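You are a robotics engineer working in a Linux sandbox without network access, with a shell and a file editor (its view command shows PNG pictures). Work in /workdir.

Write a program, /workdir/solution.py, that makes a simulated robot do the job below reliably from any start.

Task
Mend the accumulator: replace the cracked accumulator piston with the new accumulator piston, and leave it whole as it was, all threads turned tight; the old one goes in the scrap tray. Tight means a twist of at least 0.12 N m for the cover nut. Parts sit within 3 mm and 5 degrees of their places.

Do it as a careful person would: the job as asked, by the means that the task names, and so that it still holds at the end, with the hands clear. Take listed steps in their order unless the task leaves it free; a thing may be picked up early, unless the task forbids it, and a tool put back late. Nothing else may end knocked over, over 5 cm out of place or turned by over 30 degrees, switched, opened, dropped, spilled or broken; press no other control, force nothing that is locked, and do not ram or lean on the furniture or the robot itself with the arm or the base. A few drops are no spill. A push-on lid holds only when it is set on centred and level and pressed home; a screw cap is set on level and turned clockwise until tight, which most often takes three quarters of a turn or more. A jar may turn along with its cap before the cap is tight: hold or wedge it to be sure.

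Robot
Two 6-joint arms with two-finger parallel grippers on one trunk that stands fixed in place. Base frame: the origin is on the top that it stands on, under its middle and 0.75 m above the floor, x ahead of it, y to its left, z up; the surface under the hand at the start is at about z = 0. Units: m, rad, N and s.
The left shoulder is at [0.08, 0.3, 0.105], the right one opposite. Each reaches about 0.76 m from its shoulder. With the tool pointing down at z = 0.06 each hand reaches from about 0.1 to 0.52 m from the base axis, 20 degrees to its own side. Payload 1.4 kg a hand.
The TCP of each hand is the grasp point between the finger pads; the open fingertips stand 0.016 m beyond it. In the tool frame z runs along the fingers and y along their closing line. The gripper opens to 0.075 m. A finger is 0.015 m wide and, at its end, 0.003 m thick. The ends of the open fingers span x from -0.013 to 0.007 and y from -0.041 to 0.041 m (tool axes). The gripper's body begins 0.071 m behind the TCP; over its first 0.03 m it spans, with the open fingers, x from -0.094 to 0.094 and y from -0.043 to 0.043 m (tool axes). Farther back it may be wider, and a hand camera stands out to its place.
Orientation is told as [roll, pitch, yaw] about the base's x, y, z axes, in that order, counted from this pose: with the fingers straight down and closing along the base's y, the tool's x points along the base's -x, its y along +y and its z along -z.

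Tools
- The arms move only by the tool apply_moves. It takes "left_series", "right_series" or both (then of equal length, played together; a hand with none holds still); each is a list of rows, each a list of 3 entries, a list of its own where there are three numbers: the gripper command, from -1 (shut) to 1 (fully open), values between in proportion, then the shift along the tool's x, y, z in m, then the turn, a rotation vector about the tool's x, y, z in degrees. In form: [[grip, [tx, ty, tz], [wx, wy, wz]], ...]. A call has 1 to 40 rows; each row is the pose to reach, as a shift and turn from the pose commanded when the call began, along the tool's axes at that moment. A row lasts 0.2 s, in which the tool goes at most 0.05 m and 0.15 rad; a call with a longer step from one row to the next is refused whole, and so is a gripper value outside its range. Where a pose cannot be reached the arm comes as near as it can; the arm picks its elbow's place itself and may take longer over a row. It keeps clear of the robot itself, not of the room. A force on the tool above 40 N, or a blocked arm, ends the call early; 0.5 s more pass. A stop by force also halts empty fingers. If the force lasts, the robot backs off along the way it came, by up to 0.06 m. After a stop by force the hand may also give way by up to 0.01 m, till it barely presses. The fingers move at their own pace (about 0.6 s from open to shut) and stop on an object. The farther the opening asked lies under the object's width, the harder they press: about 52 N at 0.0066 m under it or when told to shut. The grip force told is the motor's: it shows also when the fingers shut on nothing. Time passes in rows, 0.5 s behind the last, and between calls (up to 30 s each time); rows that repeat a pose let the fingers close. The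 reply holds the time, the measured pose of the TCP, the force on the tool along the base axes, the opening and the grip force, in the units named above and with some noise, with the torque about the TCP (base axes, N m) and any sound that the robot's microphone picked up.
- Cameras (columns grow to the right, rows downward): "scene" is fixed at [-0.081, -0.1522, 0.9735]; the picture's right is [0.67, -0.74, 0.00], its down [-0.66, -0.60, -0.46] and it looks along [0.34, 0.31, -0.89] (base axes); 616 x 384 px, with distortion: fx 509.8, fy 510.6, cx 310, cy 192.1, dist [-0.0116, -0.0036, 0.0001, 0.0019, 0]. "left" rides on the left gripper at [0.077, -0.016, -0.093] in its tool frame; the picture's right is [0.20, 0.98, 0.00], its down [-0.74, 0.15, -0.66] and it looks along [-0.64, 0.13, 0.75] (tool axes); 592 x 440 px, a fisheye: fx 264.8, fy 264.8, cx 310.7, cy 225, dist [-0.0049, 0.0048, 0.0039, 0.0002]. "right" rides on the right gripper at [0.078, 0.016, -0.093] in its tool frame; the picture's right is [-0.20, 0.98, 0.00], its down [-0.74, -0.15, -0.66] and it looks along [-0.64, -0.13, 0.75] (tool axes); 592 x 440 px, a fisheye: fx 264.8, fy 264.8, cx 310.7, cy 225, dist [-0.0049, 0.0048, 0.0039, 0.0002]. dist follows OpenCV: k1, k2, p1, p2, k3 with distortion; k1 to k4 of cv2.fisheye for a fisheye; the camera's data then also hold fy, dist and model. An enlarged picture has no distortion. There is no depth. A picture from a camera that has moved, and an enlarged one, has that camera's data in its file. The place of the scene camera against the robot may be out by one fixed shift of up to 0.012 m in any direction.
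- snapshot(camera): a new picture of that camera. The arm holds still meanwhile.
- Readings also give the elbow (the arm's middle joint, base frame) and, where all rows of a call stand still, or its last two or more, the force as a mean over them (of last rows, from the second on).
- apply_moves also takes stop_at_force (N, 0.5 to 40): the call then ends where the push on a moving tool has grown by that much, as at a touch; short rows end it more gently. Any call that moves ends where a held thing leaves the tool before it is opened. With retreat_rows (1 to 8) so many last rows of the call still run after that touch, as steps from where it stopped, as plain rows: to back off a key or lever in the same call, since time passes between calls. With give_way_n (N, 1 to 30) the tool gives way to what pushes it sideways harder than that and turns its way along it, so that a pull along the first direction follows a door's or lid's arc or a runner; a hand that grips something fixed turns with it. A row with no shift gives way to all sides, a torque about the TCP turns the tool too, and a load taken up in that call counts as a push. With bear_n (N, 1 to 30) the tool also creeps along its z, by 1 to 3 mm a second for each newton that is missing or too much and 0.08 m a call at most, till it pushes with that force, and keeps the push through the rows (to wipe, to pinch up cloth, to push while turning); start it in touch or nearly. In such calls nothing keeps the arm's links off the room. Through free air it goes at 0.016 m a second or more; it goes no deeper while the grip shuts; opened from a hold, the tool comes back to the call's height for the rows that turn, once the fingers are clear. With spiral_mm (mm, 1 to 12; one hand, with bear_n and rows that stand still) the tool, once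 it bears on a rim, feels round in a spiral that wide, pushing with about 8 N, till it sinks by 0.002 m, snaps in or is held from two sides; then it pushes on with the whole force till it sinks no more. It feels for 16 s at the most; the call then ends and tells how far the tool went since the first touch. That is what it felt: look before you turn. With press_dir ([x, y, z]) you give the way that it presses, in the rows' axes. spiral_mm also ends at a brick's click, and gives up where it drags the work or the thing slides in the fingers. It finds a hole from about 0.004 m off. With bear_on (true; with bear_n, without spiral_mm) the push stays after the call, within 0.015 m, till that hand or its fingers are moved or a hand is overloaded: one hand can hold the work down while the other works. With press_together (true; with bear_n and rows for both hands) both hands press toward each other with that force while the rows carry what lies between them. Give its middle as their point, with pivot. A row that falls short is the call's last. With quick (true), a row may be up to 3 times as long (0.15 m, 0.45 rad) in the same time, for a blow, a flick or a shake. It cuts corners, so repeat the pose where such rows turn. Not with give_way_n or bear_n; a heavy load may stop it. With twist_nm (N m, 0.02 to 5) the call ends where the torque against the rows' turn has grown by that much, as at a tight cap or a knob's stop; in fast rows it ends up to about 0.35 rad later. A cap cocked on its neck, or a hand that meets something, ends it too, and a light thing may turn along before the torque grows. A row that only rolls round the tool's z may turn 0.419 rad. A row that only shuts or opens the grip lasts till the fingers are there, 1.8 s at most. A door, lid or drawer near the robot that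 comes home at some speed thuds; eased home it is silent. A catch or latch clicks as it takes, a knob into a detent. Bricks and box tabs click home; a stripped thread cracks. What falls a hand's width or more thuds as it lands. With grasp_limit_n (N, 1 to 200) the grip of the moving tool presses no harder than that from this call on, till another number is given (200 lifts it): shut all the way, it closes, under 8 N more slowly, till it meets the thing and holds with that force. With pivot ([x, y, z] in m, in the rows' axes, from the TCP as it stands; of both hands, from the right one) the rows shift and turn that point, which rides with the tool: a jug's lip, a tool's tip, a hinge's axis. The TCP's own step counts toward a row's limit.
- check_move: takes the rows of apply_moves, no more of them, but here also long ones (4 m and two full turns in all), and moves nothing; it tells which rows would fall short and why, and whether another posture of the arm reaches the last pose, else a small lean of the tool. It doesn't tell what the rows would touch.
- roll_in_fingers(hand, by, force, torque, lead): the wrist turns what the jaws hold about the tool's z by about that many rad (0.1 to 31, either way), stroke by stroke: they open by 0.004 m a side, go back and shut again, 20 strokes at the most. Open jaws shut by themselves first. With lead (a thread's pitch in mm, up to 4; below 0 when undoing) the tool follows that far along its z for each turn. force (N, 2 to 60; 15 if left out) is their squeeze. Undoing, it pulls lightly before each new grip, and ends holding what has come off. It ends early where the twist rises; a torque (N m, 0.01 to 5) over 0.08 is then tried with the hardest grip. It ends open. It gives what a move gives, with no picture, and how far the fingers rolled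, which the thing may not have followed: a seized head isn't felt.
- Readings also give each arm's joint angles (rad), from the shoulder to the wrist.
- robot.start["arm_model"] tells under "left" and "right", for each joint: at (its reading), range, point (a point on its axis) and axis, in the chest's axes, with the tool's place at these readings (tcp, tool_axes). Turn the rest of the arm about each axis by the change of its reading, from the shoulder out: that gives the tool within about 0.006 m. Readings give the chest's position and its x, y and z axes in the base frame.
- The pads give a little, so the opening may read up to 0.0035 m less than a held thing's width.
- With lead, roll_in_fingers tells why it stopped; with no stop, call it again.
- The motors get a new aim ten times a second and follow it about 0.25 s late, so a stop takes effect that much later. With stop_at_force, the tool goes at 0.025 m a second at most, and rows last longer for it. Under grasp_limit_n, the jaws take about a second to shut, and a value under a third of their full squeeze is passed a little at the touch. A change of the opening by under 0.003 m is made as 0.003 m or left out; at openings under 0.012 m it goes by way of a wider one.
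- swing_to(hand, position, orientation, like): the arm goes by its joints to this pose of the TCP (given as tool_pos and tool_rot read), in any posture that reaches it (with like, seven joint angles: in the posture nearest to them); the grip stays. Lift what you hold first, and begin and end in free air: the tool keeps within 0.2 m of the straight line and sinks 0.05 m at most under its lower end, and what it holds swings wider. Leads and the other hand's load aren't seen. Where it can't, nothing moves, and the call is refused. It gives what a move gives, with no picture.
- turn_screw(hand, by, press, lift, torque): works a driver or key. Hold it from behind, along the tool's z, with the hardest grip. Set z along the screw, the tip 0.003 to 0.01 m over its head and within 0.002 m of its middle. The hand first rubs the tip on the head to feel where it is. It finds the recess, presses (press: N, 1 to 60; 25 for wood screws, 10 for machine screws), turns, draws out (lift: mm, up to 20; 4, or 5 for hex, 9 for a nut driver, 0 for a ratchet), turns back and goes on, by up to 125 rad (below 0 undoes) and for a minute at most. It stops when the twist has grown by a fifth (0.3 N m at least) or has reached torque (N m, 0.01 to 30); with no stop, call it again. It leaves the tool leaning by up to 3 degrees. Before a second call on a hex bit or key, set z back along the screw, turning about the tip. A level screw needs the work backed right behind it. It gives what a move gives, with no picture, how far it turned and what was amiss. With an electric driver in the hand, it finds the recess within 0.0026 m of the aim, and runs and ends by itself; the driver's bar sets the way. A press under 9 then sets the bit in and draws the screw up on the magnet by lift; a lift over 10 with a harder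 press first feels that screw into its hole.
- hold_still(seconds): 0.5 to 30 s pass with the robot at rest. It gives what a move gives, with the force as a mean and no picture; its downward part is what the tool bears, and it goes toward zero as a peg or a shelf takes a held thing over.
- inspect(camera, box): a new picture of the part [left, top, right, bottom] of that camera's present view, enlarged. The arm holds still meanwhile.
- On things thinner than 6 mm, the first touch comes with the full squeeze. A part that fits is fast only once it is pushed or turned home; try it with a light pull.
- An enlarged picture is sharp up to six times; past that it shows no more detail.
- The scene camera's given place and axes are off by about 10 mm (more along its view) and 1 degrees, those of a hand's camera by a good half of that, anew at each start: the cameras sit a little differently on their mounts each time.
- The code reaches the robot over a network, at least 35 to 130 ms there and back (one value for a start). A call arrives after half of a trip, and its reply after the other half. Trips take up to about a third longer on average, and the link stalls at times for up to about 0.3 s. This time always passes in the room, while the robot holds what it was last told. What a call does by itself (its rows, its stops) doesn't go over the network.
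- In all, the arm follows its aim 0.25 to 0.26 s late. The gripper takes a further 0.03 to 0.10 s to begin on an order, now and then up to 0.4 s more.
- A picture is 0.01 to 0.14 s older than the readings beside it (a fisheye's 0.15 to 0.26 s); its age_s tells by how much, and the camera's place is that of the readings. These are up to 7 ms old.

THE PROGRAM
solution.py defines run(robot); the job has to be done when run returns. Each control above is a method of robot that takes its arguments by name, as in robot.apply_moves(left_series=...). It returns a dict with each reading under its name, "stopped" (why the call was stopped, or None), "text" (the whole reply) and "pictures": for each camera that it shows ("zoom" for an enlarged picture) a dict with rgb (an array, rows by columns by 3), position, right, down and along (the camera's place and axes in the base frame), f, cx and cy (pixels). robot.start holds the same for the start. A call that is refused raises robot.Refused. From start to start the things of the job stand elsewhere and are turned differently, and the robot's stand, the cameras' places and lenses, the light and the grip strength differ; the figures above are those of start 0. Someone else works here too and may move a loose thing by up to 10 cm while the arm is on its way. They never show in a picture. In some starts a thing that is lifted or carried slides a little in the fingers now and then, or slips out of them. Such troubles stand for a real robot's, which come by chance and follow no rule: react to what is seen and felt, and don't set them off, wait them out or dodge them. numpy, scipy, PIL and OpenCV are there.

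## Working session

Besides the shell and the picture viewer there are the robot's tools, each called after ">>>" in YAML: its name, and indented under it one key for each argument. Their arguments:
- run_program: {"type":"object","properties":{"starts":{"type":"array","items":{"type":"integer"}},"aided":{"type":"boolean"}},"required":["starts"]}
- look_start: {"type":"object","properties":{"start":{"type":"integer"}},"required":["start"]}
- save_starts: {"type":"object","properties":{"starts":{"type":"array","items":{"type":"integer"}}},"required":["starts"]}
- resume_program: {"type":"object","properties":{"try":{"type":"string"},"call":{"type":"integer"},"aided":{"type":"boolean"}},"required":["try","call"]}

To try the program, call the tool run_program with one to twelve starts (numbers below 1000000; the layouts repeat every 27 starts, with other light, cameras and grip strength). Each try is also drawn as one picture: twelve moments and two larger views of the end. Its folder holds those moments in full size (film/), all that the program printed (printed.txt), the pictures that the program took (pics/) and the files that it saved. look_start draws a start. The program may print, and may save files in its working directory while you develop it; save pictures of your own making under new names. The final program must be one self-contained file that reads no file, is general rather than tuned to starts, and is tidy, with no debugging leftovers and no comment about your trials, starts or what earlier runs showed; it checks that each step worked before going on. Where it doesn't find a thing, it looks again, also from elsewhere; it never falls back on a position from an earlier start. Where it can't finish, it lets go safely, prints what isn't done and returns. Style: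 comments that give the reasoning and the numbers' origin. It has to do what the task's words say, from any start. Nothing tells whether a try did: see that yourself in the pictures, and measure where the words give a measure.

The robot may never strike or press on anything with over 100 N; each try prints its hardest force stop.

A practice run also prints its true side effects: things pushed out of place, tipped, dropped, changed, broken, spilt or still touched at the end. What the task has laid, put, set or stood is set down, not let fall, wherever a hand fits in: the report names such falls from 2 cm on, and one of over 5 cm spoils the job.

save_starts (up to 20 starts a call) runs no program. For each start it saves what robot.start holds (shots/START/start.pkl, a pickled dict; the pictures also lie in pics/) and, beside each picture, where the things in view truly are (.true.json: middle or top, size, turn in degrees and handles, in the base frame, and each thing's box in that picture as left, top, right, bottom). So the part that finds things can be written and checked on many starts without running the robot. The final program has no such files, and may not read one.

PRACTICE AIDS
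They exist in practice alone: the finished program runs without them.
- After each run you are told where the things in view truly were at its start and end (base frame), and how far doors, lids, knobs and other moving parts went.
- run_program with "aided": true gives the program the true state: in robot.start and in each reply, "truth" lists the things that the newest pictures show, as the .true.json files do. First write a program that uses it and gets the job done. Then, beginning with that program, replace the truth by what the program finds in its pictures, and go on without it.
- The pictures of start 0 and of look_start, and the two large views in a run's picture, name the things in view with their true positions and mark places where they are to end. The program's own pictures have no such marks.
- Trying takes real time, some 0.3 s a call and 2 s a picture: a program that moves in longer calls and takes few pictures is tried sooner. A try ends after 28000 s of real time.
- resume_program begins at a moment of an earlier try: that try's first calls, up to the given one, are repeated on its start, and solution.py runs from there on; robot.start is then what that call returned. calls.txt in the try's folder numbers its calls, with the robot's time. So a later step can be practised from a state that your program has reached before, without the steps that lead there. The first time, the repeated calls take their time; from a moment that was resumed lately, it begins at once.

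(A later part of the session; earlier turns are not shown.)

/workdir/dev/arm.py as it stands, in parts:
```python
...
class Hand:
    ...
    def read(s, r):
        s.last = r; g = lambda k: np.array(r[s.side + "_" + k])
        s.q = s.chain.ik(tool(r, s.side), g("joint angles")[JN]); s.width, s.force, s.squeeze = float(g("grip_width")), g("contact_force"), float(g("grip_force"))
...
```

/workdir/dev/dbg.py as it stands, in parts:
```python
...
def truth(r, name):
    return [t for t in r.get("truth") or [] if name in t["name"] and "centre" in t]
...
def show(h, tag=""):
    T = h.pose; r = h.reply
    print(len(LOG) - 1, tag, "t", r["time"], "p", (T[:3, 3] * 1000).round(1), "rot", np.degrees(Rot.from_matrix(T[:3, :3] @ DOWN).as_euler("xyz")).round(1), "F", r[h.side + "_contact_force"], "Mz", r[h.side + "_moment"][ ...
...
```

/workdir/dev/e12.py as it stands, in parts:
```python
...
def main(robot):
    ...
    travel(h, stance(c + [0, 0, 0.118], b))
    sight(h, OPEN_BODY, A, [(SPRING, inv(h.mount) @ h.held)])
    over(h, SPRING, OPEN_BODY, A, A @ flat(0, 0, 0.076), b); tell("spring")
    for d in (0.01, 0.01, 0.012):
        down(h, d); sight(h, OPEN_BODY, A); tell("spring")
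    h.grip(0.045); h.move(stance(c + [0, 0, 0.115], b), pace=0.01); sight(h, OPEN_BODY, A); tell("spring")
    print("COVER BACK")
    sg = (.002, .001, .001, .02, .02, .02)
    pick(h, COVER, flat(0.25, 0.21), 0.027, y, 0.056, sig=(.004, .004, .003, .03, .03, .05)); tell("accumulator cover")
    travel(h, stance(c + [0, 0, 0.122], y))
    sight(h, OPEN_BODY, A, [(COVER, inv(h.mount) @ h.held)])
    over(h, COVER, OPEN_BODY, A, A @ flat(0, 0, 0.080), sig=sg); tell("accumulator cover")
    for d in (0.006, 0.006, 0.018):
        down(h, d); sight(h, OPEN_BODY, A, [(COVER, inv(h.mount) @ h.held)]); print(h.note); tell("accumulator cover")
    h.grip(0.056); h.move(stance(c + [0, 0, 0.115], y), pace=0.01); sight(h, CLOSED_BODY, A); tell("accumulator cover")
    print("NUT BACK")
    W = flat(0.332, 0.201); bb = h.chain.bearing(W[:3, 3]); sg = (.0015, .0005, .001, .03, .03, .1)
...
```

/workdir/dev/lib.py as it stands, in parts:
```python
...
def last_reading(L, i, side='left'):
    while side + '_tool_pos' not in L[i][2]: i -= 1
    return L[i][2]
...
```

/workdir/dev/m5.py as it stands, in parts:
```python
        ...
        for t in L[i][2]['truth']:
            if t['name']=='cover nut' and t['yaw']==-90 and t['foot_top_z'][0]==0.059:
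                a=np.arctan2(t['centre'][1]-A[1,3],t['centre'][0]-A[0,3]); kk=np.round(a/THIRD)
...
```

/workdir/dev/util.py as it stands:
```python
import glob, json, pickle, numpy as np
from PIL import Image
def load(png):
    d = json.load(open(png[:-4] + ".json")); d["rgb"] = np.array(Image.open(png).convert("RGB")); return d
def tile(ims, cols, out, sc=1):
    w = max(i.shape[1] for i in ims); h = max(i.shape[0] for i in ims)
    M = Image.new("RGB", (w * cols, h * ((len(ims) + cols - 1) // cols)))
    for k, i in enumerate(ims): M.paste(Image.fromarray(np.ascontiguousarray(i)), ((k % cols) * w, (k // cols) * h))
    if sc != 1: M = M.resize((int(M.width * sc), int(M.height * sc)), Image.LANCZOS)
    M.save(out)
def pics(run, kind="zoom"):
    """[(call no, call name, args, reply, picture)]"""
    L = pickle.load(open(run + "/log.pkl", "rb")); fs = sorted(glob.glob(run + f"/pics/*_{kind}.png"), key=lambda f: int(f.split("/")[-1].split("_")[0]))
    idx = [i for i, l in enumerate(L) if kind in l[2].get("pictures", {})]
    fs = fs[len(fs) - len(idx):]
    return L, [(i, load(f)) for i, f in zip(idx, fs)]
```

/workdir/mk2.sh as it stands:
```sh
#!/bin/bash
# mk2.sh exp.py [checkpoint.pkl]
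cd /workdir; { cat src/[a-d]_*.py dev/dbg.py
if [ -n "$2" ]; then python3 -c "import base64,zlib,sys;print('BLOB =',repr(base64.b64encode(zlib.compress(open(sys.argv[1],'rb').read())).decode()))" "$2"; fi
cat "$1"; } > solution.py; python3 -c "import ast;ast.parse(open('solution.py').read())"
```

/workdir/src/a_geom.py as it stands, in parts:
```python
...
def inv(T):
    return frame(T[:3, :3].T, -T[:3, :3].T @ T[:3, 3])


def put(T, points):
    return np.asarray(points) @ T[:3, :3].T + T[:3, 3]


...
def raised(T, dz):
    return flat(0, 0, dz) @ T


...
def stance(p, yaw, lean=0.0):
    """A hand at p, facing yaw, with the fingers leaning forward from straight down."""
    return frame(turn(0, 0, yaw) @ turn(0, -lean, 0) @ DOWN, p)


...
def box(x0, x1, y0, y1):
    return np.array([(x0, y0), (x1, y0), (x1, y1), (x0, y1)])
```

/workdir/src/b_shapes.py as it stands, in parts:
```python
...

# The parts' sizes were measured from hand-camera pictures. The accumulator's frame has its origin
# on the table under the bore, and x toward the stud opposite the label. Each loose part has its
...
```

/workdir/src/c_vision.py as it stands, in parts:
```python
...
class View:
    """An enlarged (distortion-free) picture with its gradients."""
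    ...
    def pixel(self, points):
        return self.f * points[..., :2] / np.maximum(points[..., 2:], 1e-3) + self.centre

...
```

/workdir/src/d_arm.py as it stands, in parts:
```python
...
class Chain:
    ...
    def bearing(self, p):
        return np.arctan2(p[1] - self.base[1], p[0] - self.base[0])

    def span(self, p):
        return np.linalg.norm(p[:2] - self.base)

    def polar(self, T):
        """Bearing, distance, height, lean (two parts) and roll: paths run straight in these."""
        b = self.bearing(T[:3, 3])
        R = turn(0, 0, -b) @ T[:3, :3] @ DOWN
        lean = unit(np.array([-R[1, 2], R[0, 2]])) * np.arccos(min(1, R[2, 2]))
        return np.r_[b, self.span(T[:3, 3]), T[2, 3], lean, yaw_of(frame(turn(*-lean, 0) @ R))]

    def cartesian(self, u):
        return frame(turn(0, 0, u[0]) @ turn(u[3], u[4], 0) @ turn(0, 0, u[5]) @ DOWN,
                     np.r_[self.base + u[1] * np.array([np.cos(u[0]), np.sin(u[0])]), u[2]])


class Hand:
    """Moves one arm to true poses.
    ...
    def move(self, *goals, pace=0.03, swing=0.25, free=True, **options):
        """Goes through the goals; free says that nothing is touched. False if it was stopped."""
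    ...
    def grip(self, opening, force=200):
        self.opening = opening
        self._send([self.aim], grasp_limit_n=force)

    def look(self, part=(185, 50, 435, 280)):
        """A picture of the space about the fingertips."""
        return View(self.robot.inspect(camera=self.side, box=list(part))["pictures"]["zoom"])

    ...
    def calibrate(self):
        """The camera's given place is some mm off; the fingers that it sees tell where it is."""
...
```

View /workdir/v/a.png

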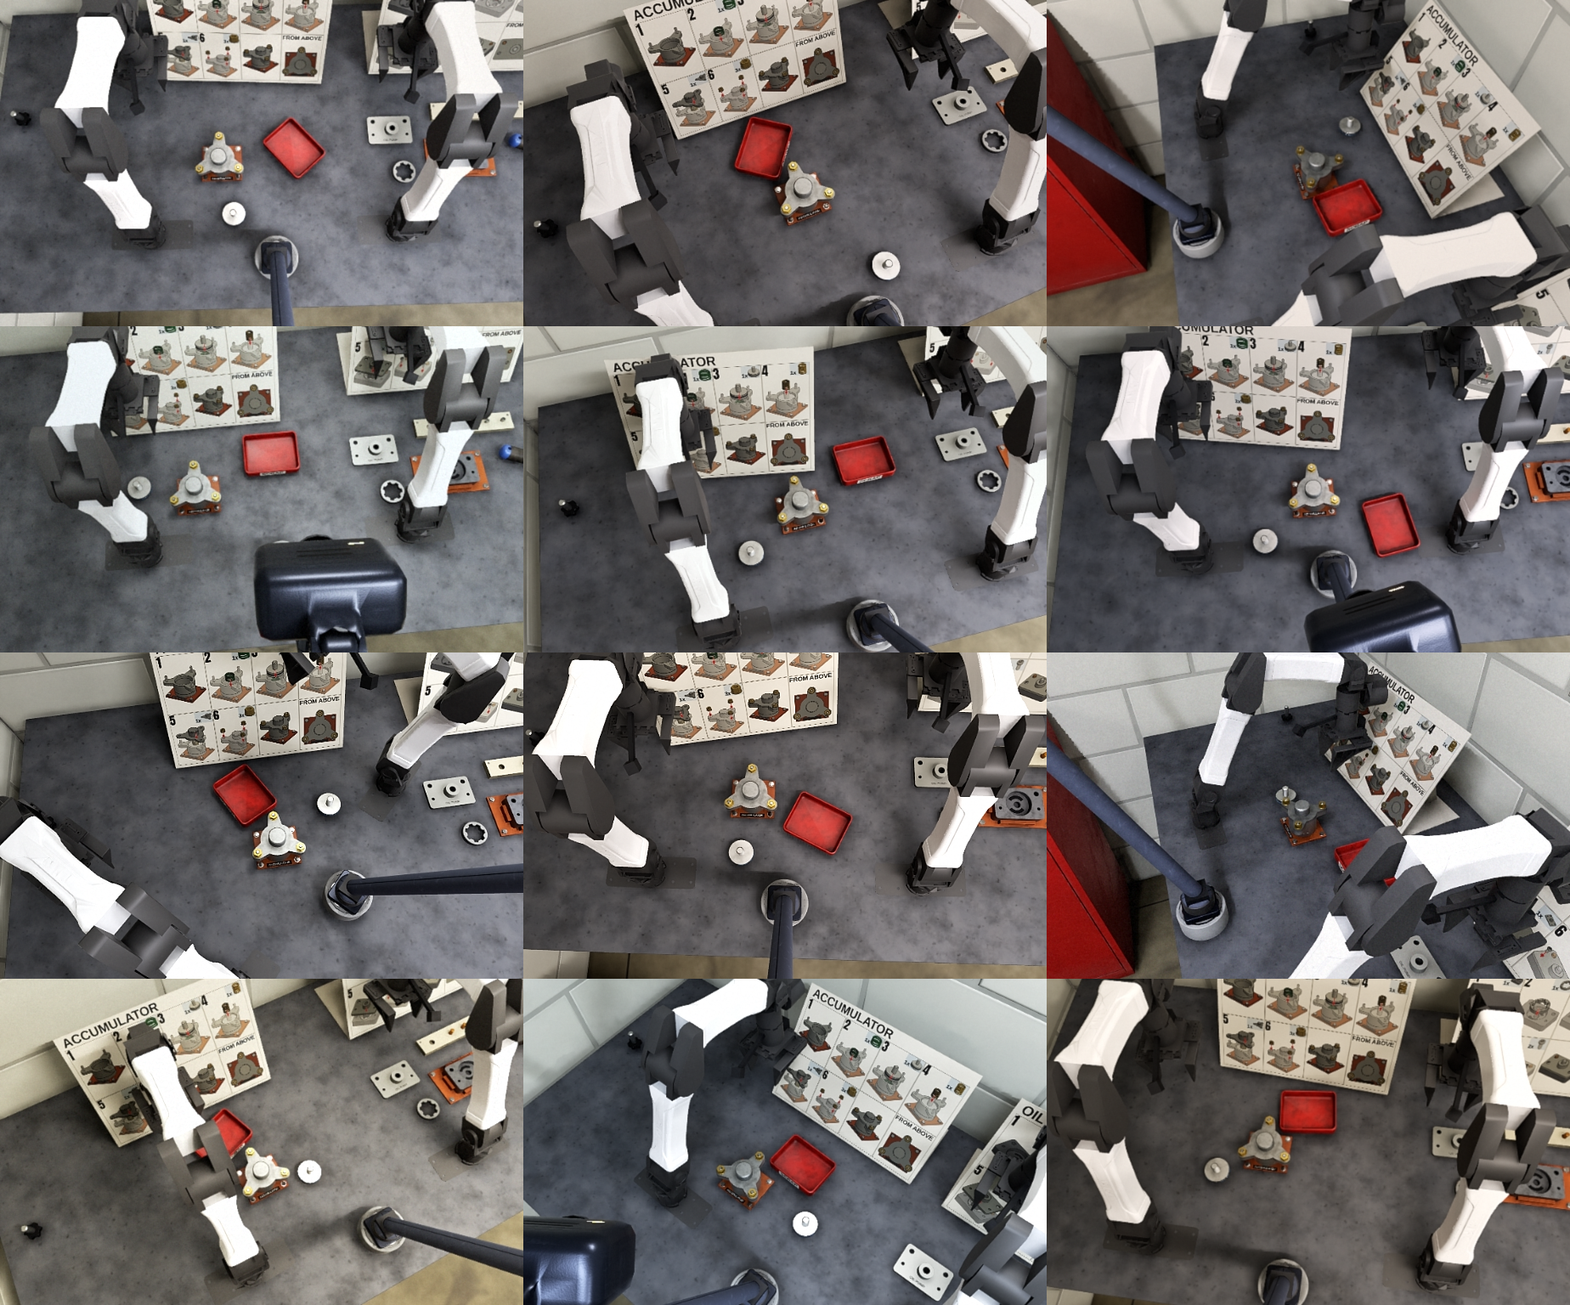

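```bash
cd /workdir && python3 - <<'EOF'
exec(open('/workdir/dev/lib.py').read())
L,P=pics('runs/016_start6')
print(P[0][1]['rgb'].shape,P[0][1]['f'],P[0][1]['cx'],P[0][1]['cy'])
last=None
for i,l in enumerate(L):
    for t in l[2].get('truth') or []:
        if t['name']=='accumulator cover' and 'centre' in t:
            k=(t['centre'],t['yaw'])
            if k!=last: print(i,l[2].get('time'),k,last_reading(L,i)['left_tool_pos'])
            last=k
s=pickle.load(open('shots/3/start.pkl','rb')); print({k:(v if k!='rgb' else v.shape) for k,v in s['pictures']['scene'].items()})
print(s['arm_model']['left']['range'])
EOF
cat dev/proto.py > dev/e15.py; cat >> dev/e15.py <<'EOF'
def main(robot):
    st = robot.start; g = lambda n: np.array(truth(st, n)[0]["centre"])
    v = View(st["pictures"]["scene"]); uv = v.pixel(put(inv(v.pose), np.c_[box(0.03, 0.5, -0.26, 0.36), np.zeros(4)]))
    size = np.array(v.rgb.shape[1::-1])
    b = np.r_[uv.min(0).clip(0, size), uv.max(0).clip(0, size)].astype(int).tolist()
    robot.inspect(camera="scene", box=b)
    nuts = np.array([t["centre"] for t in truth(st, "cover nut")]); c = nuts.mean(0) if len(nuts) == 3 else g("accumulator cover") - [0.013, 0, 0]
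    side, other = ("left", "right") if c[1] > -0.01 else ("right", "left")
    h, o = Hand(robot, side), Hand(robot, other)
    u = o.chain.polar(o.pose); z = max(0.2, u[2])
    o.move(o.chain.cartesian(np.r_[u[0], 0.2, z, 0, 0, 0]), o.chain.cartesian(np.r_[np.sign(o.chain.base[1]) * 0.5, 0.2, z, 0, 0, 0]))
    show(o, "idle")
    h.move(raised(h.pose, 0.02)); print("cal %.2f" % h.calibrate()); h.grip(0.04)
    rng = np.random.default_rng(int(abs(c[0] * 1e4 + g("tray")[1] * 1e5)))
    for p, e in ((c, 0.01), (g("tray"), 0.04), (g("new acc"), 0.05)):
        p = np.r_[p[:2] + rng.uniform(-e, e, 2), 0.135]; r = h.chain.span(p); p[:2] = h.chain.base + (p[:2] - h.chain.base) * np.clip(r, 0.2, 0.5) / r
        h.move(stance(p, h.chain.bearing(p))); h.look((130, 0, 490, 250))
        if e == 0.01: robot.inspect(camera="scene", box=b); h.look()
    show(h, "end")
EOF
./mk2.sh dev/e15.py
```

```text
(592, 592, 3) 482.5 297.9 448.1
0 451.4 ([0.248, 0.08, 0.067], -90.0) [0.2359, 0.0806, 0.129]
9 460.6 ([0.249, 0.081, 0.067], -90.0) [0.2337, 0.088, 0.0784]
10 463.1 ([0.248, 0.081, 0.102], -90.0) [0.2322, 0.0879, 0.1145]
11 466.1 ([0.264, 0.21, 0.025], -85.0) [0.2469, 0.2119, 0.0374]
12 467.7 ([0.263, 0.21, 0.015], -85.0) [0.2469, 0.2124, 0.0273]
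126 591.1 ([0.231, 0.282, 0.015], -87.0) [0.248, 0.2133, 0.0615]
127 592.0 ([0.23, 0.286, 0.015], -86.0) [0.2457, 0.213, 0.0637]
{'position': array([ 0.1209, -0.448 ,  0.8435]), 'right': array([ 0.9694, -0.2453,  0.    ]), 'down': array([-0.2028, -0.8014, -0.5627]), 'along': array([ 0.1381,  0.5455, -0.8266]), 'f': 488.8, 'cx': 310.0, 'cy': 192.1, 'fy': 489.6, 'dist': array([-0.0116, -0.0036,  0.0001,  0.0019,  0.    ]), 'model': 'radial', 'age_s': 0.095, 'rgb': (384, 616, 3)}
[[-2.58309, 3.01942], [-1.53589, 2.05949], [0.0, 0.0], [0.03491, 3.05433], [-1.53589, 1.53589], [0.03491, 3.10669], [-2.05949, 2.05949]]
```

>>> run_program:
  starts: [0,1,2,3,5,8,9,10,13,16,18,19]
  aided: true

```text
start 0: the program ran to its end; ended at 17 s after 18 calls; force stops 0; side effects: none; picture: runs/019_start0/film.png
truly, at the start (base frame, m): new accumulator piston middle [0.131, 0.0, 0.022], turned -3.0 degrees; accumulator cover middle [0.248, 0.13, 0.067], turned -90.0 degrees; cover nut middle [0.288, 0.13, 0.065], turned -90.0 degrees; cover nut middle [0.208, 0.176, 0.065], turned -90.0 degrees; cover nut middle [0.209, 0.084, 0.065], turned -90.0 degrees; scrap tray top [0.258, -0.073, 0.004], turned -5.0 degrees; pump cover middle [0.31, -0.3, 0.012], turned -90.0 degrees; leaflet middle [0.526, 0.196, 0.133], turned -92.0 degrees; outer rotor middle [0.2, -0.325, 0.006], turned -90.0 degrees; pump dowel middle [0.355, -0.505, 0.017], turned -90.0 degrees; leaflet middle [0.564, -0.47, 0.133], turned -90.0 degrees; pump body middle [0.235, -0.47, 0.018], turned -90.0 degrees; pump dowel middle [0.355, -0.545, 0.017], turned -90.0 degrees; scrap tray middle [0.258, -0.073, 0.014], turned -5.0 degrees; pump screw middle [0.355, -0.585, 0.014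], turned -90.0 degrees; pump screw middle [0.355, -0.625, 0.014], turned -90.0 degrees
truly, at the end (base frame, m): new accumulator piston middle [0.131, 0.0, 0.022], turned -3.0 degrees; accumulator cover middle [0.248, 0.13, 0.067], turned -90.0 degrees; cover nut middle [0.288, 0.13, 0.065], turned -90.0 degrees; cover nut middle [0.208, 0.176, 0.065], turned -90.0 degrees; cover nut middle [0.209, 0.084, 0.065], turned -90.0 degrees; scrap tray top [0.258, -0.073, 0.004], turned -5.0 degrees; scrap tray middle [0.258, -0.073, 0.014], turned -5.0 degrees; pump body middle [0.235, -0.47, 0.018], turned -90.0 degrees; outer rotor middle [0.2, -0.325, 0.006], turned -90.0 degrees; pump cover middle [0.31, -0.3, 0.012], turned -90.0 degrees; pump dowel middle [0.355, -0.505, 0.017], turned -90.0 degrees; pump dowel middle [0.355, -0.545, 0.017], turned -90.0 degrees; cross screwdriver middle [0.24, -0.695, 0.015], turned -110.0 degrees; leaflet middle [0.564, -0.47, 0.133], turned -90.0 degrees; leaflet middle [0.526, 0.196, 0.133], turned -92.0 degrees
2 idle t 3.2 p [ 235.4 -398.2  203.6] rot [ -0.4 -10.1 -29. ] F [0.8, 2.0, 0.2] Mz -0.05 w 0.075 0.0
cal 0.89
18 end t 17.0 p [169.7  16.1 134.8] rot [  0.    0.4 -69.1] F [2.0, -4.8, 2.4] Mz 0.05 w 0.04 0.1

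start 1: the program ran to its end; ended at 16 s after 18 calls; force stops 0; side effects: none; picture: runs/019_start1/film.png
truly, at the start (base frame, m): new accumulator piston middle [0.106, 0.099, 0.022], turned 72.0 degrees; accumulator cover middle [0.248, 0.13, 0.067], turned -90.0 degrees; cover nut middle [0.288, 0.13, 0.065], turned -90.0 degrees; cover nut middle [0.208, 0.176, 0.065], turned -90.0 degrees; cover nut middle [0.209, 0.084, 0.065], turned -90.0 degrees; scrap tray top [0.266, -0.053, 0.004], turned 41.0 degrees; pump cover middle [0.31, -0.3, 0.012], turned -90.0 degrees; outer rotor middle [0.2, -0.325, 0.006], turned -90.0 degrees; leaflet middle [0.564, -0.47, 0.133], turned -90.0 degrees; pump dowel middle [0.355, -0.505, 0.017], turned -90.0 degrees; pump body middle [0.235, -0.47, 0.018], turned -90.0 degrees; leaflet middle [0.552, 0.072, 0.133], turned -93.0 degrees; pump dowel middle [0.355, -0.545, 0.017], turned -90.0 degrees; scrap tray middle [0.266, -0.053, 0.014], turned 41.0 degrees; pump screw middle [0.355, -0.585, 0.014], turned -90.0 degrees; pump screw middle [0.355, -0.625, 0.014], turned -90.0 degrees
truly, at the end (base frame, m): new accumulator piston middle [0.106, 0.099, 0.022], turned 72.0 degrees; accumulator cover middle [0.248, 0.13, 0.067], turned -90.0 degrees; cover nut middle [0.288, 0.13, 0.065], turned -90.0 degrees; cover nut middle [0.208, 0.176, 0.065], turned -90.0 degrees; cover nut middle [0.209, 0.084, 0.065], turned -90.0 degrees; pump body middle [0.235, -0.47, 0.018], turned -90.0 degrees; outer rotor middle [0.2, -0.325, 0.006], turned -90.0 degrees; scrap tray middle [0.266, -0.053, 0.014], turned 41.0 degrees; pump cover middle [0.31, -0.3, 0.012], turned -90.0 degrees; pump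 dowel middle [0.355, -0.505, 0.017], turned -90.0 degrees; pump dowel middle [0.355, -0.545, 0.017], turned -90.0 degrees; pump screw middle [0.355, -0.585, 0.014], turned -90.0 degrees; pump screw middle [0.355, -0.625, 0.014], turned -90.0 degrees; cross screwdriver middle [0.24, -0.695, 0.015], turned -110.0 degrees; leaflet middle [0.564, -0.47, 0.133], turned -90.0 degrees; leaflet middle [0.552, 0.072, 0.133], turned -93.0 degrees
2 idle t 3.1 p [ 233.6 -396.8  203.1] rot [ -0.4  -9.3 -29.7] F [0.8, 0.8, 2.2] Mz -0.07 w 0.075 0.0
cal 0.87
18 end t 15.8 p [148.1  85.8 138.2] rot [  0.3  -0.1 -69.1] F [2.4, -4.6, 2.2] Mz -0.03 w 0.04 0.1

start 2: the program ran to its end; ended at 17 s after 18 calls; force stops 0; side effects: none; picture: runs/019_start2/film.png
truly, at the start (base frame, m): new accumulator piston middle [0.09, -0.07, 0.022], turned -17.0 degrees; accumulator cover middle [0.298, 0.03, 0.067], turned -90.0 degrees; cover nut middle [0.338, 0.03, 0.065], turned -90.0 degrees; cover nut middle [0.258, 0.076, 0.065], turned -90.0 degrees; cover nut middle [0.259, -0.016, 0.065], turned -90.0 degrees; scrap tray top [0.42, 0.066, 0.004], turned -36.0 degrees; pump cover middle [0.36, -0.4, 0.012], turned -90.0 degrees; outer rotor middle [0.25, -0.425, 0.006], turned -90.0 degrees; scrap tray middle [0.42, 0.066, 0.014], turned -36.0 degrees; inner rotor middle [0.415, 0.55, 0.028], turned -92.0 degrees; pump body middle [0.285, -0.57, 0.018], turned -90.0 degrees; pump dowel middle [0.405, -0.605, 0.017], turned -90.0 degrees; leaflet middle [0.614, 0.03, 0.133], turned -90.0 degrees; leaflet middle [0.614, -0.57, 0.133], turned -90.0 degrees; pump dowel middle [0.405, -0.645, 0.017], turned -90.0 degrees; pump screw middle [0.405, -0.685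, 0.014], turned -90.0 degrees
truly, at the end (base frame, m): new accumulator piston middle [0.09, -0.07, 0.022], turned -17.0 degrees; accumulator cover middle [0.298, 0.03, 0.067], turned -90.0 degrees; cover nut middle [0.338, 0.03, 0.065], turned -90.0 degrees; cover nut middle [0.258, 0.076, 0.065], turned -90.0 degrees; cover nut middle [0.259, -0.016, 0.065], turned -90.0 degrees; scrap tray top [0.42, 0.066, 0.004], turned -36.0 degrees; outer rotor middle [0.25, -0.425, 0.006], turned -90.0 degrees; pump cover middle [0.36, -0.4, 0.012], turned -90.0 degrees; pump body middle [0.285, -0.57, 0.018], turned -90.0 degrees; pump dowel middle [0.405, -0.605, 0.017], turned -90.0 degrees; pump dowel middle [0.405, -0.645, 0.017], turned -90.0 degrees; scrap tray middle [0.42, 0.066, 0.014], turned -36.0 degrees; leaflet middle [0.614, -0.57, 0.133], turned -90.0 degrees; cross screwdriver middle [0.29, -0.795, 0.015], turned -110.0 degrees
2 idle t 3.1 p [ 236.  -395.6  204.3] rot [ -0.5  -9.9 -29. ] F [0.6, 0.1, 1.7] Mz -0.04 w 0.0749 0.0
cal 0.88
18 end t 17.4 p [ 52.3 -58.4 132.2] rot [ -0.    0.7 -92.1] F [-0.8, -2.8, -0.1] Mz -0.03 w 0.0401 0.1

start 3: the program ran to its end; ended at 16 s after 18 calls; force stops 0; side effects: none; picture: runs/019_start3/film.png
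truly, at the start (base frame, m): new accumulator piston middle [0.411, 0.205, 0.022], turned 92.0 degrees; accumulator cover middle [0.298, 0.08, 0.067], turned -90.0 degrees; cover nut middle [0.338, 0.08, 0.065], turned -90.0 degrees; cover nut middle [0.258, 0.126, 0.065], turned -90.0 degrees; cover nut middle [0.259, 0.034, 0.065], turned -90.0 degrees; scrap tray top [0.328, -0.021, 0.004], turned 8.0 degrees; pump cover middle [0.36, -0.35, 0.012], turned -90.0 degrees; outer rotor middle [0.25, -0.375, 0.006], turned -90.0 degrees; leaflet middle [0.59, 0.121, 0.133], turned -87.0 degrees; pump body middle [0.285, -0.52, 0.018], turned -90.0 degrees; pump dowel middle [0.405, -0.555, 0.017], turned -90.0 degrees; scrap tray middle [0.328, -0.021, 0.014], turned 8.0 degrees; leaflet middle [0.614, -0.52, 0.133], turned -90.0 degrees; pump dowel middle [0.405, -0.595, 0.017], turned -90.0 degrees; inner rotor middle [0.415, 0.6, 0.028], turned -92.0 degrees; pump screw middle [0.405, -0.635, 0.014], turned -90.0 degrees
truly, at the end (base frame, m): new accumulator piston middle [0.411, 0.205, 0.022], turned 92.0 degrees; accumulator cover middle [0.298, 0.08, 0.067], turned -90.0 degrees; cover nut middle [0.338, 0.08, 0.065], turned -90.0 degrees; cover nut middle [0.258, 0.126, 0.065], turned -90.0 degrees; cover nut middle [0.259, 0.034, 0.065], turned -90.0 degrees; scrap tray top [0.328, -0.021, 0.004], turned 8.0 degrees; outer rotor middle [0.25, -0.375, 0.006], turned -90.0 degrees; pump body middle [0.285, -0.52, 0.018], turned -90.0 degrees; pump cover middle [0.36, -0.35, 0.012], turned -90.0 degrees; leaflet middle [0.59, 0.121, 0.133], turned -87.0 degrees; scrap tray middle [0.328, -0.021, 0.014], turned 8.0 degrees; pump dowel middle [0.405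, -0.555, 0.017], turned -90.0 degrees; pump dowel middle [0.405, -0.595, 0.017], turned -90.0 degrees; cross screwdriver middle [0.29, -0.745, 0.015], turned -110.0 degrees; leaflet middle [0.614, -0.52, 0.133], turned -90.0 degrees; inner rotor middle [0.415, 0.6, 0.028], turned -92.0 degrees
2 idle t 3.2 p [ 235.2 -397.1  203. ] rot [ -0.4  -9.6 -28.1] F [0.7, 0.5, 2.6] Mz 0.03 w 0.0749 0.0
cal 0.87
18 end t 15.7 p [365.5 202.7 134.5] rot [  0.2  -0.2 -18.3] F [7.7, -2.3, 1.9] Mz 0.04 w 0.0399 0.1

start 5: the program ran to its end; ended at 19 s after 18 calls; force stops 0; side effects: none; picture: runs/019_start5/film.png
truly, at the start (base frame, m): new accumulator piston middle [0.213, 0.318, 0.022], turned 35.0 degrees; accumulator cover middle [0.198, 0.18, 0.067], turned -90.0 degrees; cover nut middle [0.238, 0.18, 0.065], turned -90.0 degrees; cover nut middle [0.158, 0.226, 0.065], turned -90.0 degrees; cover nut middle [0.159, 0.134, 0.065], turned -90.0 degrees; scrap tray top [0.27, 0.0, 0.004], turned -90.0 degrees; leaflet middle [0.514, -0.42, 0.133], turned -90.0 degrees; pump cover middle [0.26, -0.25, 0.012], turned -90.0 degrees; leaflet middle [0.456, 0.179, 0.133], turned -90.0 degrees; pump dowel middle [0.305, -0.455, 0.017], turned -90.0 degrees; pump dowel middle [0.305, -0.495, 0.017], turned -90.0 degrees; pump body middle [0.185, -0.42, 0.018], turned -90.0 degrees; outer rotor middle [0.15, -0.275, 0.006], turned -90.0 degrees; pump screw middle [0.305, -0.535, 0.014], turned -90.0 degrees; pump screw middle [0.305, -0.575, 0.014], turned -90.0 degrees; scrap tray middle [0.27, 0.0, 0.014], turned -90.0 degrees
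truly, at the end (base frame, m): new accumulator piston middle [0.213, 0.318, 0.022], turned 35.0 degrees; accumulator cover middle [0.198, 0.18, 0.067], turned -90.0 degrees; cover nut middle [0.238, 0.18, 0.065], turned -90.0 degrees; cover nut middle [0.158, 0.226, 0.065], turned -90.0 degrees; cover nut middle [0.159, 0.134, 0.065], turned -90.0 degrees; scrap tray top [0.27, 0.0, 0.004], turned -90.0 degrees; pump body middle [0.185, -0.42, 0.018], turned -90.0 degrees; pump dowel middle [0.305, -0.455, 0.017], turned -90.0 degrees; pump dowel middle [0.305, -0.495, 0.017], turned -90.0 degrees; pump screw middle [0.305, -0.535, 0.014], turned -90.0 degrees; outer rotor middle [0.15, -0.275, 0.006], turned -90.0 degrees; pump cover middle [0.26, -0.25, 0.012], turned -90.0 degrees; pump screw middle [0.305, -0.575, 0.014], turned -90.0 degrees; leaflet middle [0.456, 0.179, 0.133], turned -90.0 degrees; leaflet middle [0.514, -0.42, 0.133], turned -90.0 degrees; cross screwdriver middle [0.19, -0.645, 0.015], turned -110.0 degrees
2 idle t 3.2 p [ 235.3 -398.3  201.3] rot [ -0.5  -9.7 -29.5] F [-1.3, 0.5, -1.0] Mz -0.09 w 0.075 0.0
cal 0.87
18 end t 18.6 p [251.  368.9 136.6] rot [ 0.5 -0.4 19.3] F [2.3, -0.2, 1.4] Mz -0.02 w 0.04 0.0

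start 8: the program ran to its end; ended at 17 s after 18 calls; force stops 0; side effects: none; picture: runs/019_start8/film.png
truly, at the start (base frame, m): new accumulator piston middle [0.087, 0.147, 0.022], turned -133.0 degrees; accumulator cover middle [0.198, 0.03, 0.067], turned -90.0 degrees; cover nut middle [0.238, 0.03, 0.065], turned -90.0 degrees; cover nut middle [0.158, 0.076, 0.065], turned -90.0 degrees; cover nut middle [0.159, -0.016, 0.065], turned -90.0 degrees; scrap tray top [0.103, -0.141, 0.004], turned 11.0 degrees; leaflet middle [0.43, 0.149, 0.133], turned -99.0 degrees; pump cover middle [0.26, -0.4, 0.012], turned -90.0 degrees; inner rotor middle [0.315, 0.55, 0.028], turned -92.0 degrees; leaflet middle [0.514, -0.57, 0.133], turned -90.0 degrees; outer rotor middle [0.15, -0.425, 0.006], turned -90.0 degrees; pump dowel middle [0.305, -0.605, 0.017], turned -90.0 degrees; scrap tray middle [0.103, -0.141, 0.014], turned 11.0 degrees; pump body middle [0.185, -0.57, 0.018], turned -90.0 degrees; pump dowel middle [0.305, -0.645, 0.017], turned -90.0 degrees; pump screw middle [0.305, -0.685, 0.014], turned -90.0 degrees
truly, at the end (base frame, m): new accumulator piston middle [0.087, 0.147, 0.022], turned -133.0 degrees; accumulator cover middle [0.198, 0.03, 0.067], turned -90.0 degrees; cover nut middle [0.238, 0.03, 0.065], turned -90.0 degrees; cover nut middle [0.158, 0.076, 0.065], turned -90.0 degrees; cover nut middle [0.159, -0.016, 0.065], turned -90.0 degrees; scrap tray top [0.103, -0.141, 0.004], turned 11.0 degrees; pump cover middle [0.26, -0.4, 0.012], turned -90.0 degrees; outer rotor middle [0.15, -0.425, 0.006], turned -90.0 degrees; pump body middle [0.185, -0.57, 0.018], turned -90.0 degrees; scrap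 tray middle [0.103, -0.141, 0.014], turned 11.0 degrees; leaflet middle [0.514, -0.57, 0.133], turned -90.0 degrees; leaflet middle [0.43, 0.149, 0.133], turned -99.0 degrees; cross screwdriver middle [0.19, -0.795, 0.015], turned -110.0 degrees
2 idle t 3.2 p [ 236.1 -396.   203.3] rot [ -0.4  -9.9 -29.2] F [-0.4, -0.2, 0.4] Mz -0.06 w 0.0749 0.0
cal 0.88
18 end t 16.9 p [ 44.5 101.1 138.2] rot [  0.3  -0.5 -94.7] F [0.9, -3.7, 1.8] Mz 0.04 w 0.0401 0.1

start 9: the program ran to its end; ended at 15 s after 18 calls; force stops 0; side effects: none; picture: runs/019_start9/film.png
truly, at the start (base frame, m): new accumulator piston middle [0.149, -0.16, 0.022], turned -38.0 degrees; accumulator cover middle [0.197, -0.013, 0.067], turned -135.0 degrees; cover nut middle [0.225, -0.041, 0.065], turned -135.0 degrees; cover nut middle [0.201, 0.048, 0.065], turned -135.0 degrees; cover nut middle [0.136, -0.017, 0.065], turned -135.0 degrees; scrap tray top [0.322, -0.06, 0.004], turned 164.0 degrees; leaflet middle [0.426, -0.238, 0.133], turned -135.0 degrees; inner rotor middle [0.647, 0.272, 0.028], turned -137.0 degrees; scrap tray middle [0.322, -0.06, 0.014], turned 164.0 degrees
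truly, at the end (base frame, m): new accumulator piston middle [0.149, -0.16, 0.022], turned -38.0 degrees; accumulator cover middle [0.197, -0.013, 0.067], turned -135.0 degrees; cover nut middle [0.225, -0.041, 0.065], turned -135.0 degrees; cover nut middle [0.201, 0.048, 0.065], turned -135.0 degrees; cover nut middle [0.136, -0.017, 0.065], turned -135.0 degrees; scrap tray top [0.322, -0.06, 0.004], turned 164.0 degrees; scrap tray middle [0.322, -0.06, 0.014], turned 164.0 degrees; leaflet middle [0.426, -0.238, 0.133], turned -135.0 degrees; pump cover middle [-0.064, -0.361, 0.012], turned -135.0 degrees; outer rotor middle [-0.159, -0.301, 0.006], turned -135.0 degrees; leaflet middle [-0.004, -0.66, 0.133], turned -135.0 degrees
2 idle t 3.1 p [ 233.1 -397.5  296.8] rot [ -0.3 -33.1 -29.4] F [0.4, 1.8, 1.7] Mz -0.09 w 0.0749 0.0
cal 0.89
18 end t 15.2 p [ 135.  -123.5  135.7] rot [  0.2  -8.7 -79.8] F [-2.4, 8.0, -3.9] Mz 0.05 w 0.0399 0.0

start 10: the program ran to its end; ended at 17 s after 18 calls; force stops 0; side effects: none; picture: runs/019_start10/film.png
truly, at the start (base frame, m): new accumulator piston middle [0.195, 0.111, 0.022], turned 32.0 degrees; accumulator cover middle [0.298, -0.02, 0.067], turned -90.0 degrees; cover nut middle [0.338, -0.02, 0.065], turned -90.0 degrees; cover nut middle [0.258, 0.026, 0.065], turned -90.0 degrees; cover nut middle [0.259, -0.066, 0.065], turned -90.0 degrees; scrap tray top [0.412, 0.027, 0.004], turned 164.0 degrees; pump cover middle [0.36, -0.45, 0.012], turned -90.0 degrees; inner rotor middle [0.415, 0.5, 0.028], turned -92.0 degrees; outer rotor middle [0.25, -0.475, 0.006], turned -90.0 degrees; scrap tray middle [0.412, 0.027, 0.014], turned 164.0 degrees; leaflet middle [0.616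, -0.044, 0.133], turned -89.0 degrees; pump body middle [0.285, -0.62, 0.018], turned -90.0 degrees; pump dowel middle [0.405, -0.655, 0.017], turned -90.0 degrees; leaflet middle [0.614, -0.62, 0.133], turned -90.0 degrees; pump dowel middle [0.405, -0.695, 0.017], turned -90.0 degrees
truly, at the end (base frame, m): new accumulator piston middle [0.195, 0.111, 0.022], turned 32.0 degrees; accumulator cover middle [0.298, -0.02, 0.067], turned -90.0 degrees; cover nut middle [0.338, -0.02, 0.065], turned -90.0 degrees; cover nut middle [0.258, 0.026, 0.065], turned -90.0 degrees; cover nut middle [0.259, -0.066, 0.065], turned -90.0 degrees; scrap tray top [0.412, 0.027, 0.004], turned 164.0 degrees; scrap tray middle [0.412, 0.027, 0.014], turned 164.0 degrees; inner rotor middle [0.415, 0.5, 0.028], turned -92.0 degrees; leaflet middle [0.616, -0.044, 0.133], turned -89.0 degrees
2 idle t 3.2 p [235.3 399.  200.9] rot [ 0.4 -9.4 29.1] F [-0.1, -2.2, -0.3] Mz 0.05 w 0.0751 0.0
cal 0.87
18 end t 17.2 p [229.6  64.2 130.5] rot [ 0.1 -4.3 65.5] F [3.9, 9.4, 4.0] Mz -0.03 w 0.04 0.1

start 13: the program ran to its end; ended at 17 s after 18 calls; force stops 0; side effects: none; picture: runs/019_start13/film.png
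truly, at the start (base frame, m): new accumulator piston middle [0.281, 0.302, 0.022], turned -60.0 degrees; accumulator cover middle [0.298, 0.18, 0.067], turned -90.0 degrees; cover nut middle [0.338, 0.18, 0.065], turned -90.0 degrees; cover nut middle [0.258, 0.226, 0.065], turned -90.0 degrees; cover nut middle [0.259, 0.134, 0.065], turned -90.0 degrees; scrap tray top [0.37, 0.0, 0.004], turned -90.0 degrees; pump cover middle [0.36, -0.25, 0.012], turned -90.0 degrees; leaflet middle [0.567, 0.271, 0.133], turned -86.0 degrees; outer rotor middle [0.25, -0.275, 0.006], turned -90.0 degrees; pump dowel middle [0.405, -0.455, 0.017], turned -90.0 degrees; pump body middle [0.285, -0.42, 0.018], turned -90.0 degrees; pump dowel middle [0.405, -0.495, 0.017], turned -90.0 degrees; leaflet middle [0.614, -0.42, 0.133], turned -90.0 degrees; pump screw middle [0.405, -0.535, 0.014], turned -90.0 degrees; pump screw middle [0.405, -0.575, 0.014], turned -90.0 degrees; scrap tray middle [0.37, 0.0, 0.014], turned -90.0 degrees
truly, at the end (base frame, m): new accumulator piston middle [0.281, 0.302, 0.022], turned -60.0 degrees; accumulator cover middle [0.298, 0.18, 0.067], turned -90.0 degrees; cover nut middle [0.338, 0.18, 0.065], turned -90.0 degrees; cover nut middle [0.258, 0.226, 0.065], turned -90.0 degrees; cover nut middle [0.259, 0.134, 0.065], turned -90.0 degrees; scrap tray top [0.37, 0.0, 0.004], turned -90.0 degrees; pump body middle [0.285, -0.42, 0.018], turned -90.0 degrees; outer rotor middle [0.25, -0.275, 0.006], turned -90.0 degrees; pump dowel middle [0.405, -0.455, 0.017], turned -90.0 degrees; pump cover middle [0.36, -0.25, 0.012], turned -90.0 degrees; pump dowel middle [0.405, -0.495, 0.017], turned -90.0 degrees; leaflet middle [0.567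, 0.271, 0.133], turned -86.0 degrees; scrap tray middle [0.37, 0.0, 0.014], turned -90.0 degrees; cross screwdriver middle [0.29, -0.645, 0.015], turned -110.0 degrees; leaflet middle [0.614, -0.42, 0.133], turned -90.0 degrees
2 idle t 3.2 p [ 236.  -397.6  204. ] rot [ -0.7  -9.7 -28. ] F [1.2, 1.2, 2.0] Mz 0.05 w 0.075 0.1
cal 0.87
18 end t 17.0 p [263.1 255.7 138. ] rot [  0.5  -0.2 -12.9] F [3.3, -1.7, 1.9] Mz -0.04 w 0.0401 0.0

start 16: the program ran to its end; ended at 17 s after 18 calls; force stops 0; side effects: none; picture: runs/019_start16/film.png
truly, at the start (base frame, m): new accumulator piston middle [0.194, 0.072, 0.022], turned -153.0 degrees; accumulator cover middle [0.248, 0.18, 0.067], turned -90.0 degrees; cover nut middle [0.288, 0.18, 0.065], turned -90.0 degrees; cover nut middle [0.208, 0.226, 0.065], turned -90.0 degrees; cover nut middle [0.209, 0.134, 0.065], turned -90.0 degrees; scrap tray top [0.366, 0.223, 0.004], turned -70.0 degrees; scrap tray middle [0.366, 0.223, 0.014], turned -70.0 degrees; pump cover middle [0.31, -0.25, 0.012], turned -90.0 degrees; leaflet middle [0.562, 0.242, 0.133], turned -91.0 degrees; pump dowel middle [0.355, -0.455, 0.017], turned -90.0 degrees; leaflet middle [0.564, -0.42, 0.133], turned -90.0 degrees; outer rotor middle [0.2, -0.275, 0.006], turned -90.0 degrees; pump dowel middle [0.355, -0.495, 0.017], turned -90.0 degrees; pump body middle [0.235, -0.42, 0.018], turned -90.0 degrees; pump screw middle [0.355, -0.535, 0.014], turned -90.0 degrees; pump screw middle [0.355, -0.575, 0.014], turned -90.0 degrees
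truly, at the end (base frame, m): new accumulator piston middle [0.194, 0.072, 0.022], turned -153.0 degrees; accumulator cover middle [0.248, 0.18, 0.067], turned -90.0 degrees; cover nut middle [0.288, 0.18, 0.065], turned -90.0 degrees; cover nut middle [0.208, 0.226, 0.065], turned -90.0 degrees; cover nut middle [0.209, 0.134, 0.065], turned -90.0 degrees; scrap tray top [0.366, 0.223, 0.004], turned -70.0 degrees; pump body middle [0.235, -0.42, 0.018], turned -90.0 degrees; outer rotor middle [0.2, -0.275, 0.006], turned -90.0 degrees; pump dowel middle [0.355, -0.455, 0.017], turned -90.0 degrees; scrap tray middle [0.366, 0.223, 0.014], turned -70.0 degrees; pump dowel middle [0.355, -0.495, 0.017], turned -90.0 degrees; pump cover middle [0.31, -0.25, 0.012], turned -90.0 degrees; pump screw middle [0.355, -0.535, 0.014], turned -90.0 degrees; cross screwdriver middle [0.24, -0.645, 0.015], turned -110.0 degrees; leaflet middle [0.564, -0.42, 0.133], turned -90.0 degrees; leaflet middle [0.562, 0.242, 0.133], turned -91.0 degrees
2 idle t 3.2 p [ 234.4 -399.2  203. ] rot [ -0.5  -8.8 -28.3] F [0.4, 0.8, 2.6] Mz 0.02 w 0.075 0.0
cal 0.56
18 end t 16.6 p [230.8  69.8 135.9] rot [  0.1  -0.1 -53.9] F [1.5, -2.0, 1.9] Mz -0.02 w 0.04 0.0

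start 18: the program ran to its end; ended at 16 s after 18 calls; force stops 0; side effects: none; picture: runs/019_start18/film.png
truly, at the start (base frame, m): new accumulator piston middle [0.188, 0.009, 0.022], turned -141.0 degrees; accumulator cover middle [0.198, 0.18, 0.067], turned -90.0 degrees; cover nut middle [0.238, 0.18, 0.065], turned -90.0 degrees; cover nut middle [0.158, 0.226, 0.065], turned -90.0 degrees; cover nut middle [0.159, 0.134, 0.065], turned -90.0 degrees; scrap tray top [0.301, 0.101, 0.004], turned -93.0 degrees; leaflet middle [0.514, -0.42, 0.133], turned -90.0 degrees; pump cover middle [0.26, -0.25, 0.012], turned -90.0 degrees; pump dowel middle [0.305, -0.455, 0.017], turned -90.0 degrees; scrap tray middle [0.301, 0.101, 0.014], turned -93.0 degrees; leaflet middle [0.518, 0.083, 0.133], turned -91.0 degrees; pump dowel middle [0.305, -0.495, 0.017], turned -90.0 degrees; pump body middle [0.185, -0.42, 0.018], turned -90.0 degrees; pump screw middle [0.305, -0.535, 0.014], turned -90.0 degrees; pump screw middle [0.305, -0.575, 0.014], turned -90.0 degrees; inner rotor middle [0.315, 0.7, 0.028], turned -92.0 degrees
truly, at the end (base frame, m): new accumulator piston middle [0.188, 0.009, 0.022], turned -141.0 degrees; accumulator cover middle [0.198, 0.18, 0.067], turned -90.0 degrees; cover nut middle [0.238, 0.18, 0.065], turned -90.0 degrees; cover nut middle [0.158, 0.226, 0.065], turned -90.0 degrees; cover nut middle [0.159, 0.134, 0.065], turned -90.0 degrees; scrap tray top [0.301, 0.101, 0.004], turned -93.0 degrees; scrap tray middle [0.301, 0.101, 0.014], turned -93.0 degrees; pump body middle [0.185, -0.42, 0.018], turned -90.0 degrees; pump dowel middle [0.305, -0.455, 0.017], turned -90.0 degrees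; pump dowel middle [0.305, -0.495, 0.017], turned -90.0 degrees; pump screw middle [0.305, -0.535, 0.014], turned -90.0 degrees; outer rotor middle [0.15, -0.275, 0.006], turned -90.0 degrees; pump cover middle [0.26, -0.25, 0.012], turned -90.0 degrees; leaflet middle [0.514, -0.42, 0.133], turned -90.0 degrees; cross screwdriver middle [0.19, -0.645, 0.015], turned -110.0 degrees; leaflet middle [0.518, 0.083, 0.133], turned -91.0 degrees
2 idle t 3.2 p [ 236.5 -396.2  202.5] rot [ -0.2  -9.8 -28.9] F [0.7, -0.2, 3.3] Mz -0.01 w 0.0752 0.0
cal 0.87
18 end t 16.2 p [216.9  33.8 134.8] rot [ -0.4  -0.1 -59.8] F [3.5, -6.7, 2.9] Mz 0.05 w 0.04 0.0

start 19: the program ran to its end; ended at 16 s after 18 calls; force stops 0; side effects: none; picture: runs/019_start19/film.png
truly, at the start (base frame, m): new accumulator piston middle [0.114, -0.047, 0.022], turned -13.0 degrees; accumulator cover middle [0.248, -0.02, 0.067], turned -90.0 degrees; cover nut middle [0.288, -0.02, 0.065], turned -90.0 degrees; cover nut middle [0.208, 0.026, 0.065], turned -90.0 degrees; cover nut middle [0.209, -0.066, 0.065], turned -90.0 degrees; scrap tray top [0.32, -0.2, 0.004], turned -90.0 degrees; scrap tray middle [0.32, -0.2, 0.014], turned -90.0 degrees; pump cover middle [0.31, -0.45, 0.012], turned -90.0 degrees; inner rotor middle [0.365, 0.5, 0.028], turned -92.0 degrees; leaflet middle [0.524, 0.036, 0.133], turned -85.0 degrees; outer rotor middle [0.2, -0.475, 0.006], turned -90.0 degrees; leaflet middle [0.564, -0.62, 0.133], turned -90.0 degrees; pump dowel middle [0.355, -0.655, 0.017], turned -90.0 degrees; pump body middle [0.235, -0.62, 0.018], turned -90.0 degrees; pump dowel middle [0.355, -0.695, 0.017], turned -90.0 degrees
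truly, at the end (base frame, m): new accumulator piston middle [0.114, -0.047, 0.022], turned -13.0 degrees; accumulator cover middle [0.248, -0.02, 0.067], turned -90.0 degrees; cover nut middle [0.288, -0.02, 0.065], turned -90.0 degrees; cover nut middle [0.208, 0.026, 0.065], turned -90.0 degrees; cover nut middle [0.209, -0.066, 0.065], turned -90.0 degrees; scrap tray top [0.32, -0.2, 0.004], turned -90.0 degrees; inner rotor middle [0.365, 0.5, 0.028], turned -92.0 degrees; scrap tray middle [0.32, -0.2, 0.014], turned -90.0 degrees; outer rotor middle [0.2, -0.475, 0.006], turned -90.0 degrees; leaflet middle [0.524, 0.036, 0.133], turned -85.0 degrees; pump cover middle [0.31, -0.45, 0.012], turned -90.0 degrees
2 idle t 3.1 p [236.2 398.5 203.1] rot [ 0.4 -9.9 28.9] F [1.2, -1.7, 2.8] Mz 0.06 w 0.075 0.0
cal 0.88
18 end t 16.4 p [123.2 -94.2 135.4] rot [ 0.4 -0.1 73.9] F [2.7, 4.1, 1.6] Mz 0.02 w 0.0399 0.0
```

```bash
cd /workdir && ls runs/019_start16/pics | tr '\n' ' '; python3 - <<'EOF'
exec(open('/workdir/dev/lib.py').read())
ims=[]
for s in (16,3,9):
    L,P=pics(f'runs/019_start{s}')
    print([(i,p['rgb'].shape[:2],round(p['f'])) for i,p in P])
    ims+=[P[k][1]['rgb'] for k in (0,2,4,7,8)]
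tile(ims,5,'v/a.png',0.62)
EOF
```

```text
000_left.json 000_left.png 000_right.json 000_right.png 000_scene.json 000_scene.png 001_zoom.json 001_zoom.png 006_zoom.json 006_zoom.png 008_zoom.json 008_zoom.png 010_zoom.json 010_zoom.png 014_zoom.json 014_zoom.png 015_zoom.json 015_zoom.png 016_zoom.json 016_zoom.png 018_zoom.json 018_zoom.png 021_zoom.json 021_zoom.png [(1, (385, 616), 614), (5, (592, 592), 430), (7, (592, 592), 430), (9, (592, 592), 430), (12, (592, 592), 253), (13, (385, 616), 614), (14, (592, 592), 482), (16, (592, 592), 253), (18, (592, 592), 253)]
[(1, (385, 616), 637), (5, (592, 592), 430), (7, (592, 592), 430), (9, (592, 592), 430), (12, (592, 592), 253), (13, (385, 616), 637), (14, (592, 592), 482), (16, (592, 592), 253), (18, (592, 592), 253)]
[(1, (385, 616), 582), (5, (592, 592), 430), (7, (592, 592), 430), (9, (592, 592), 430), (12, (592, 592), 253), (13, (385, 616), 582), (14, (592, 592), 482), (16, (592, 592), 253), (18, (592, 592), 253)]
```

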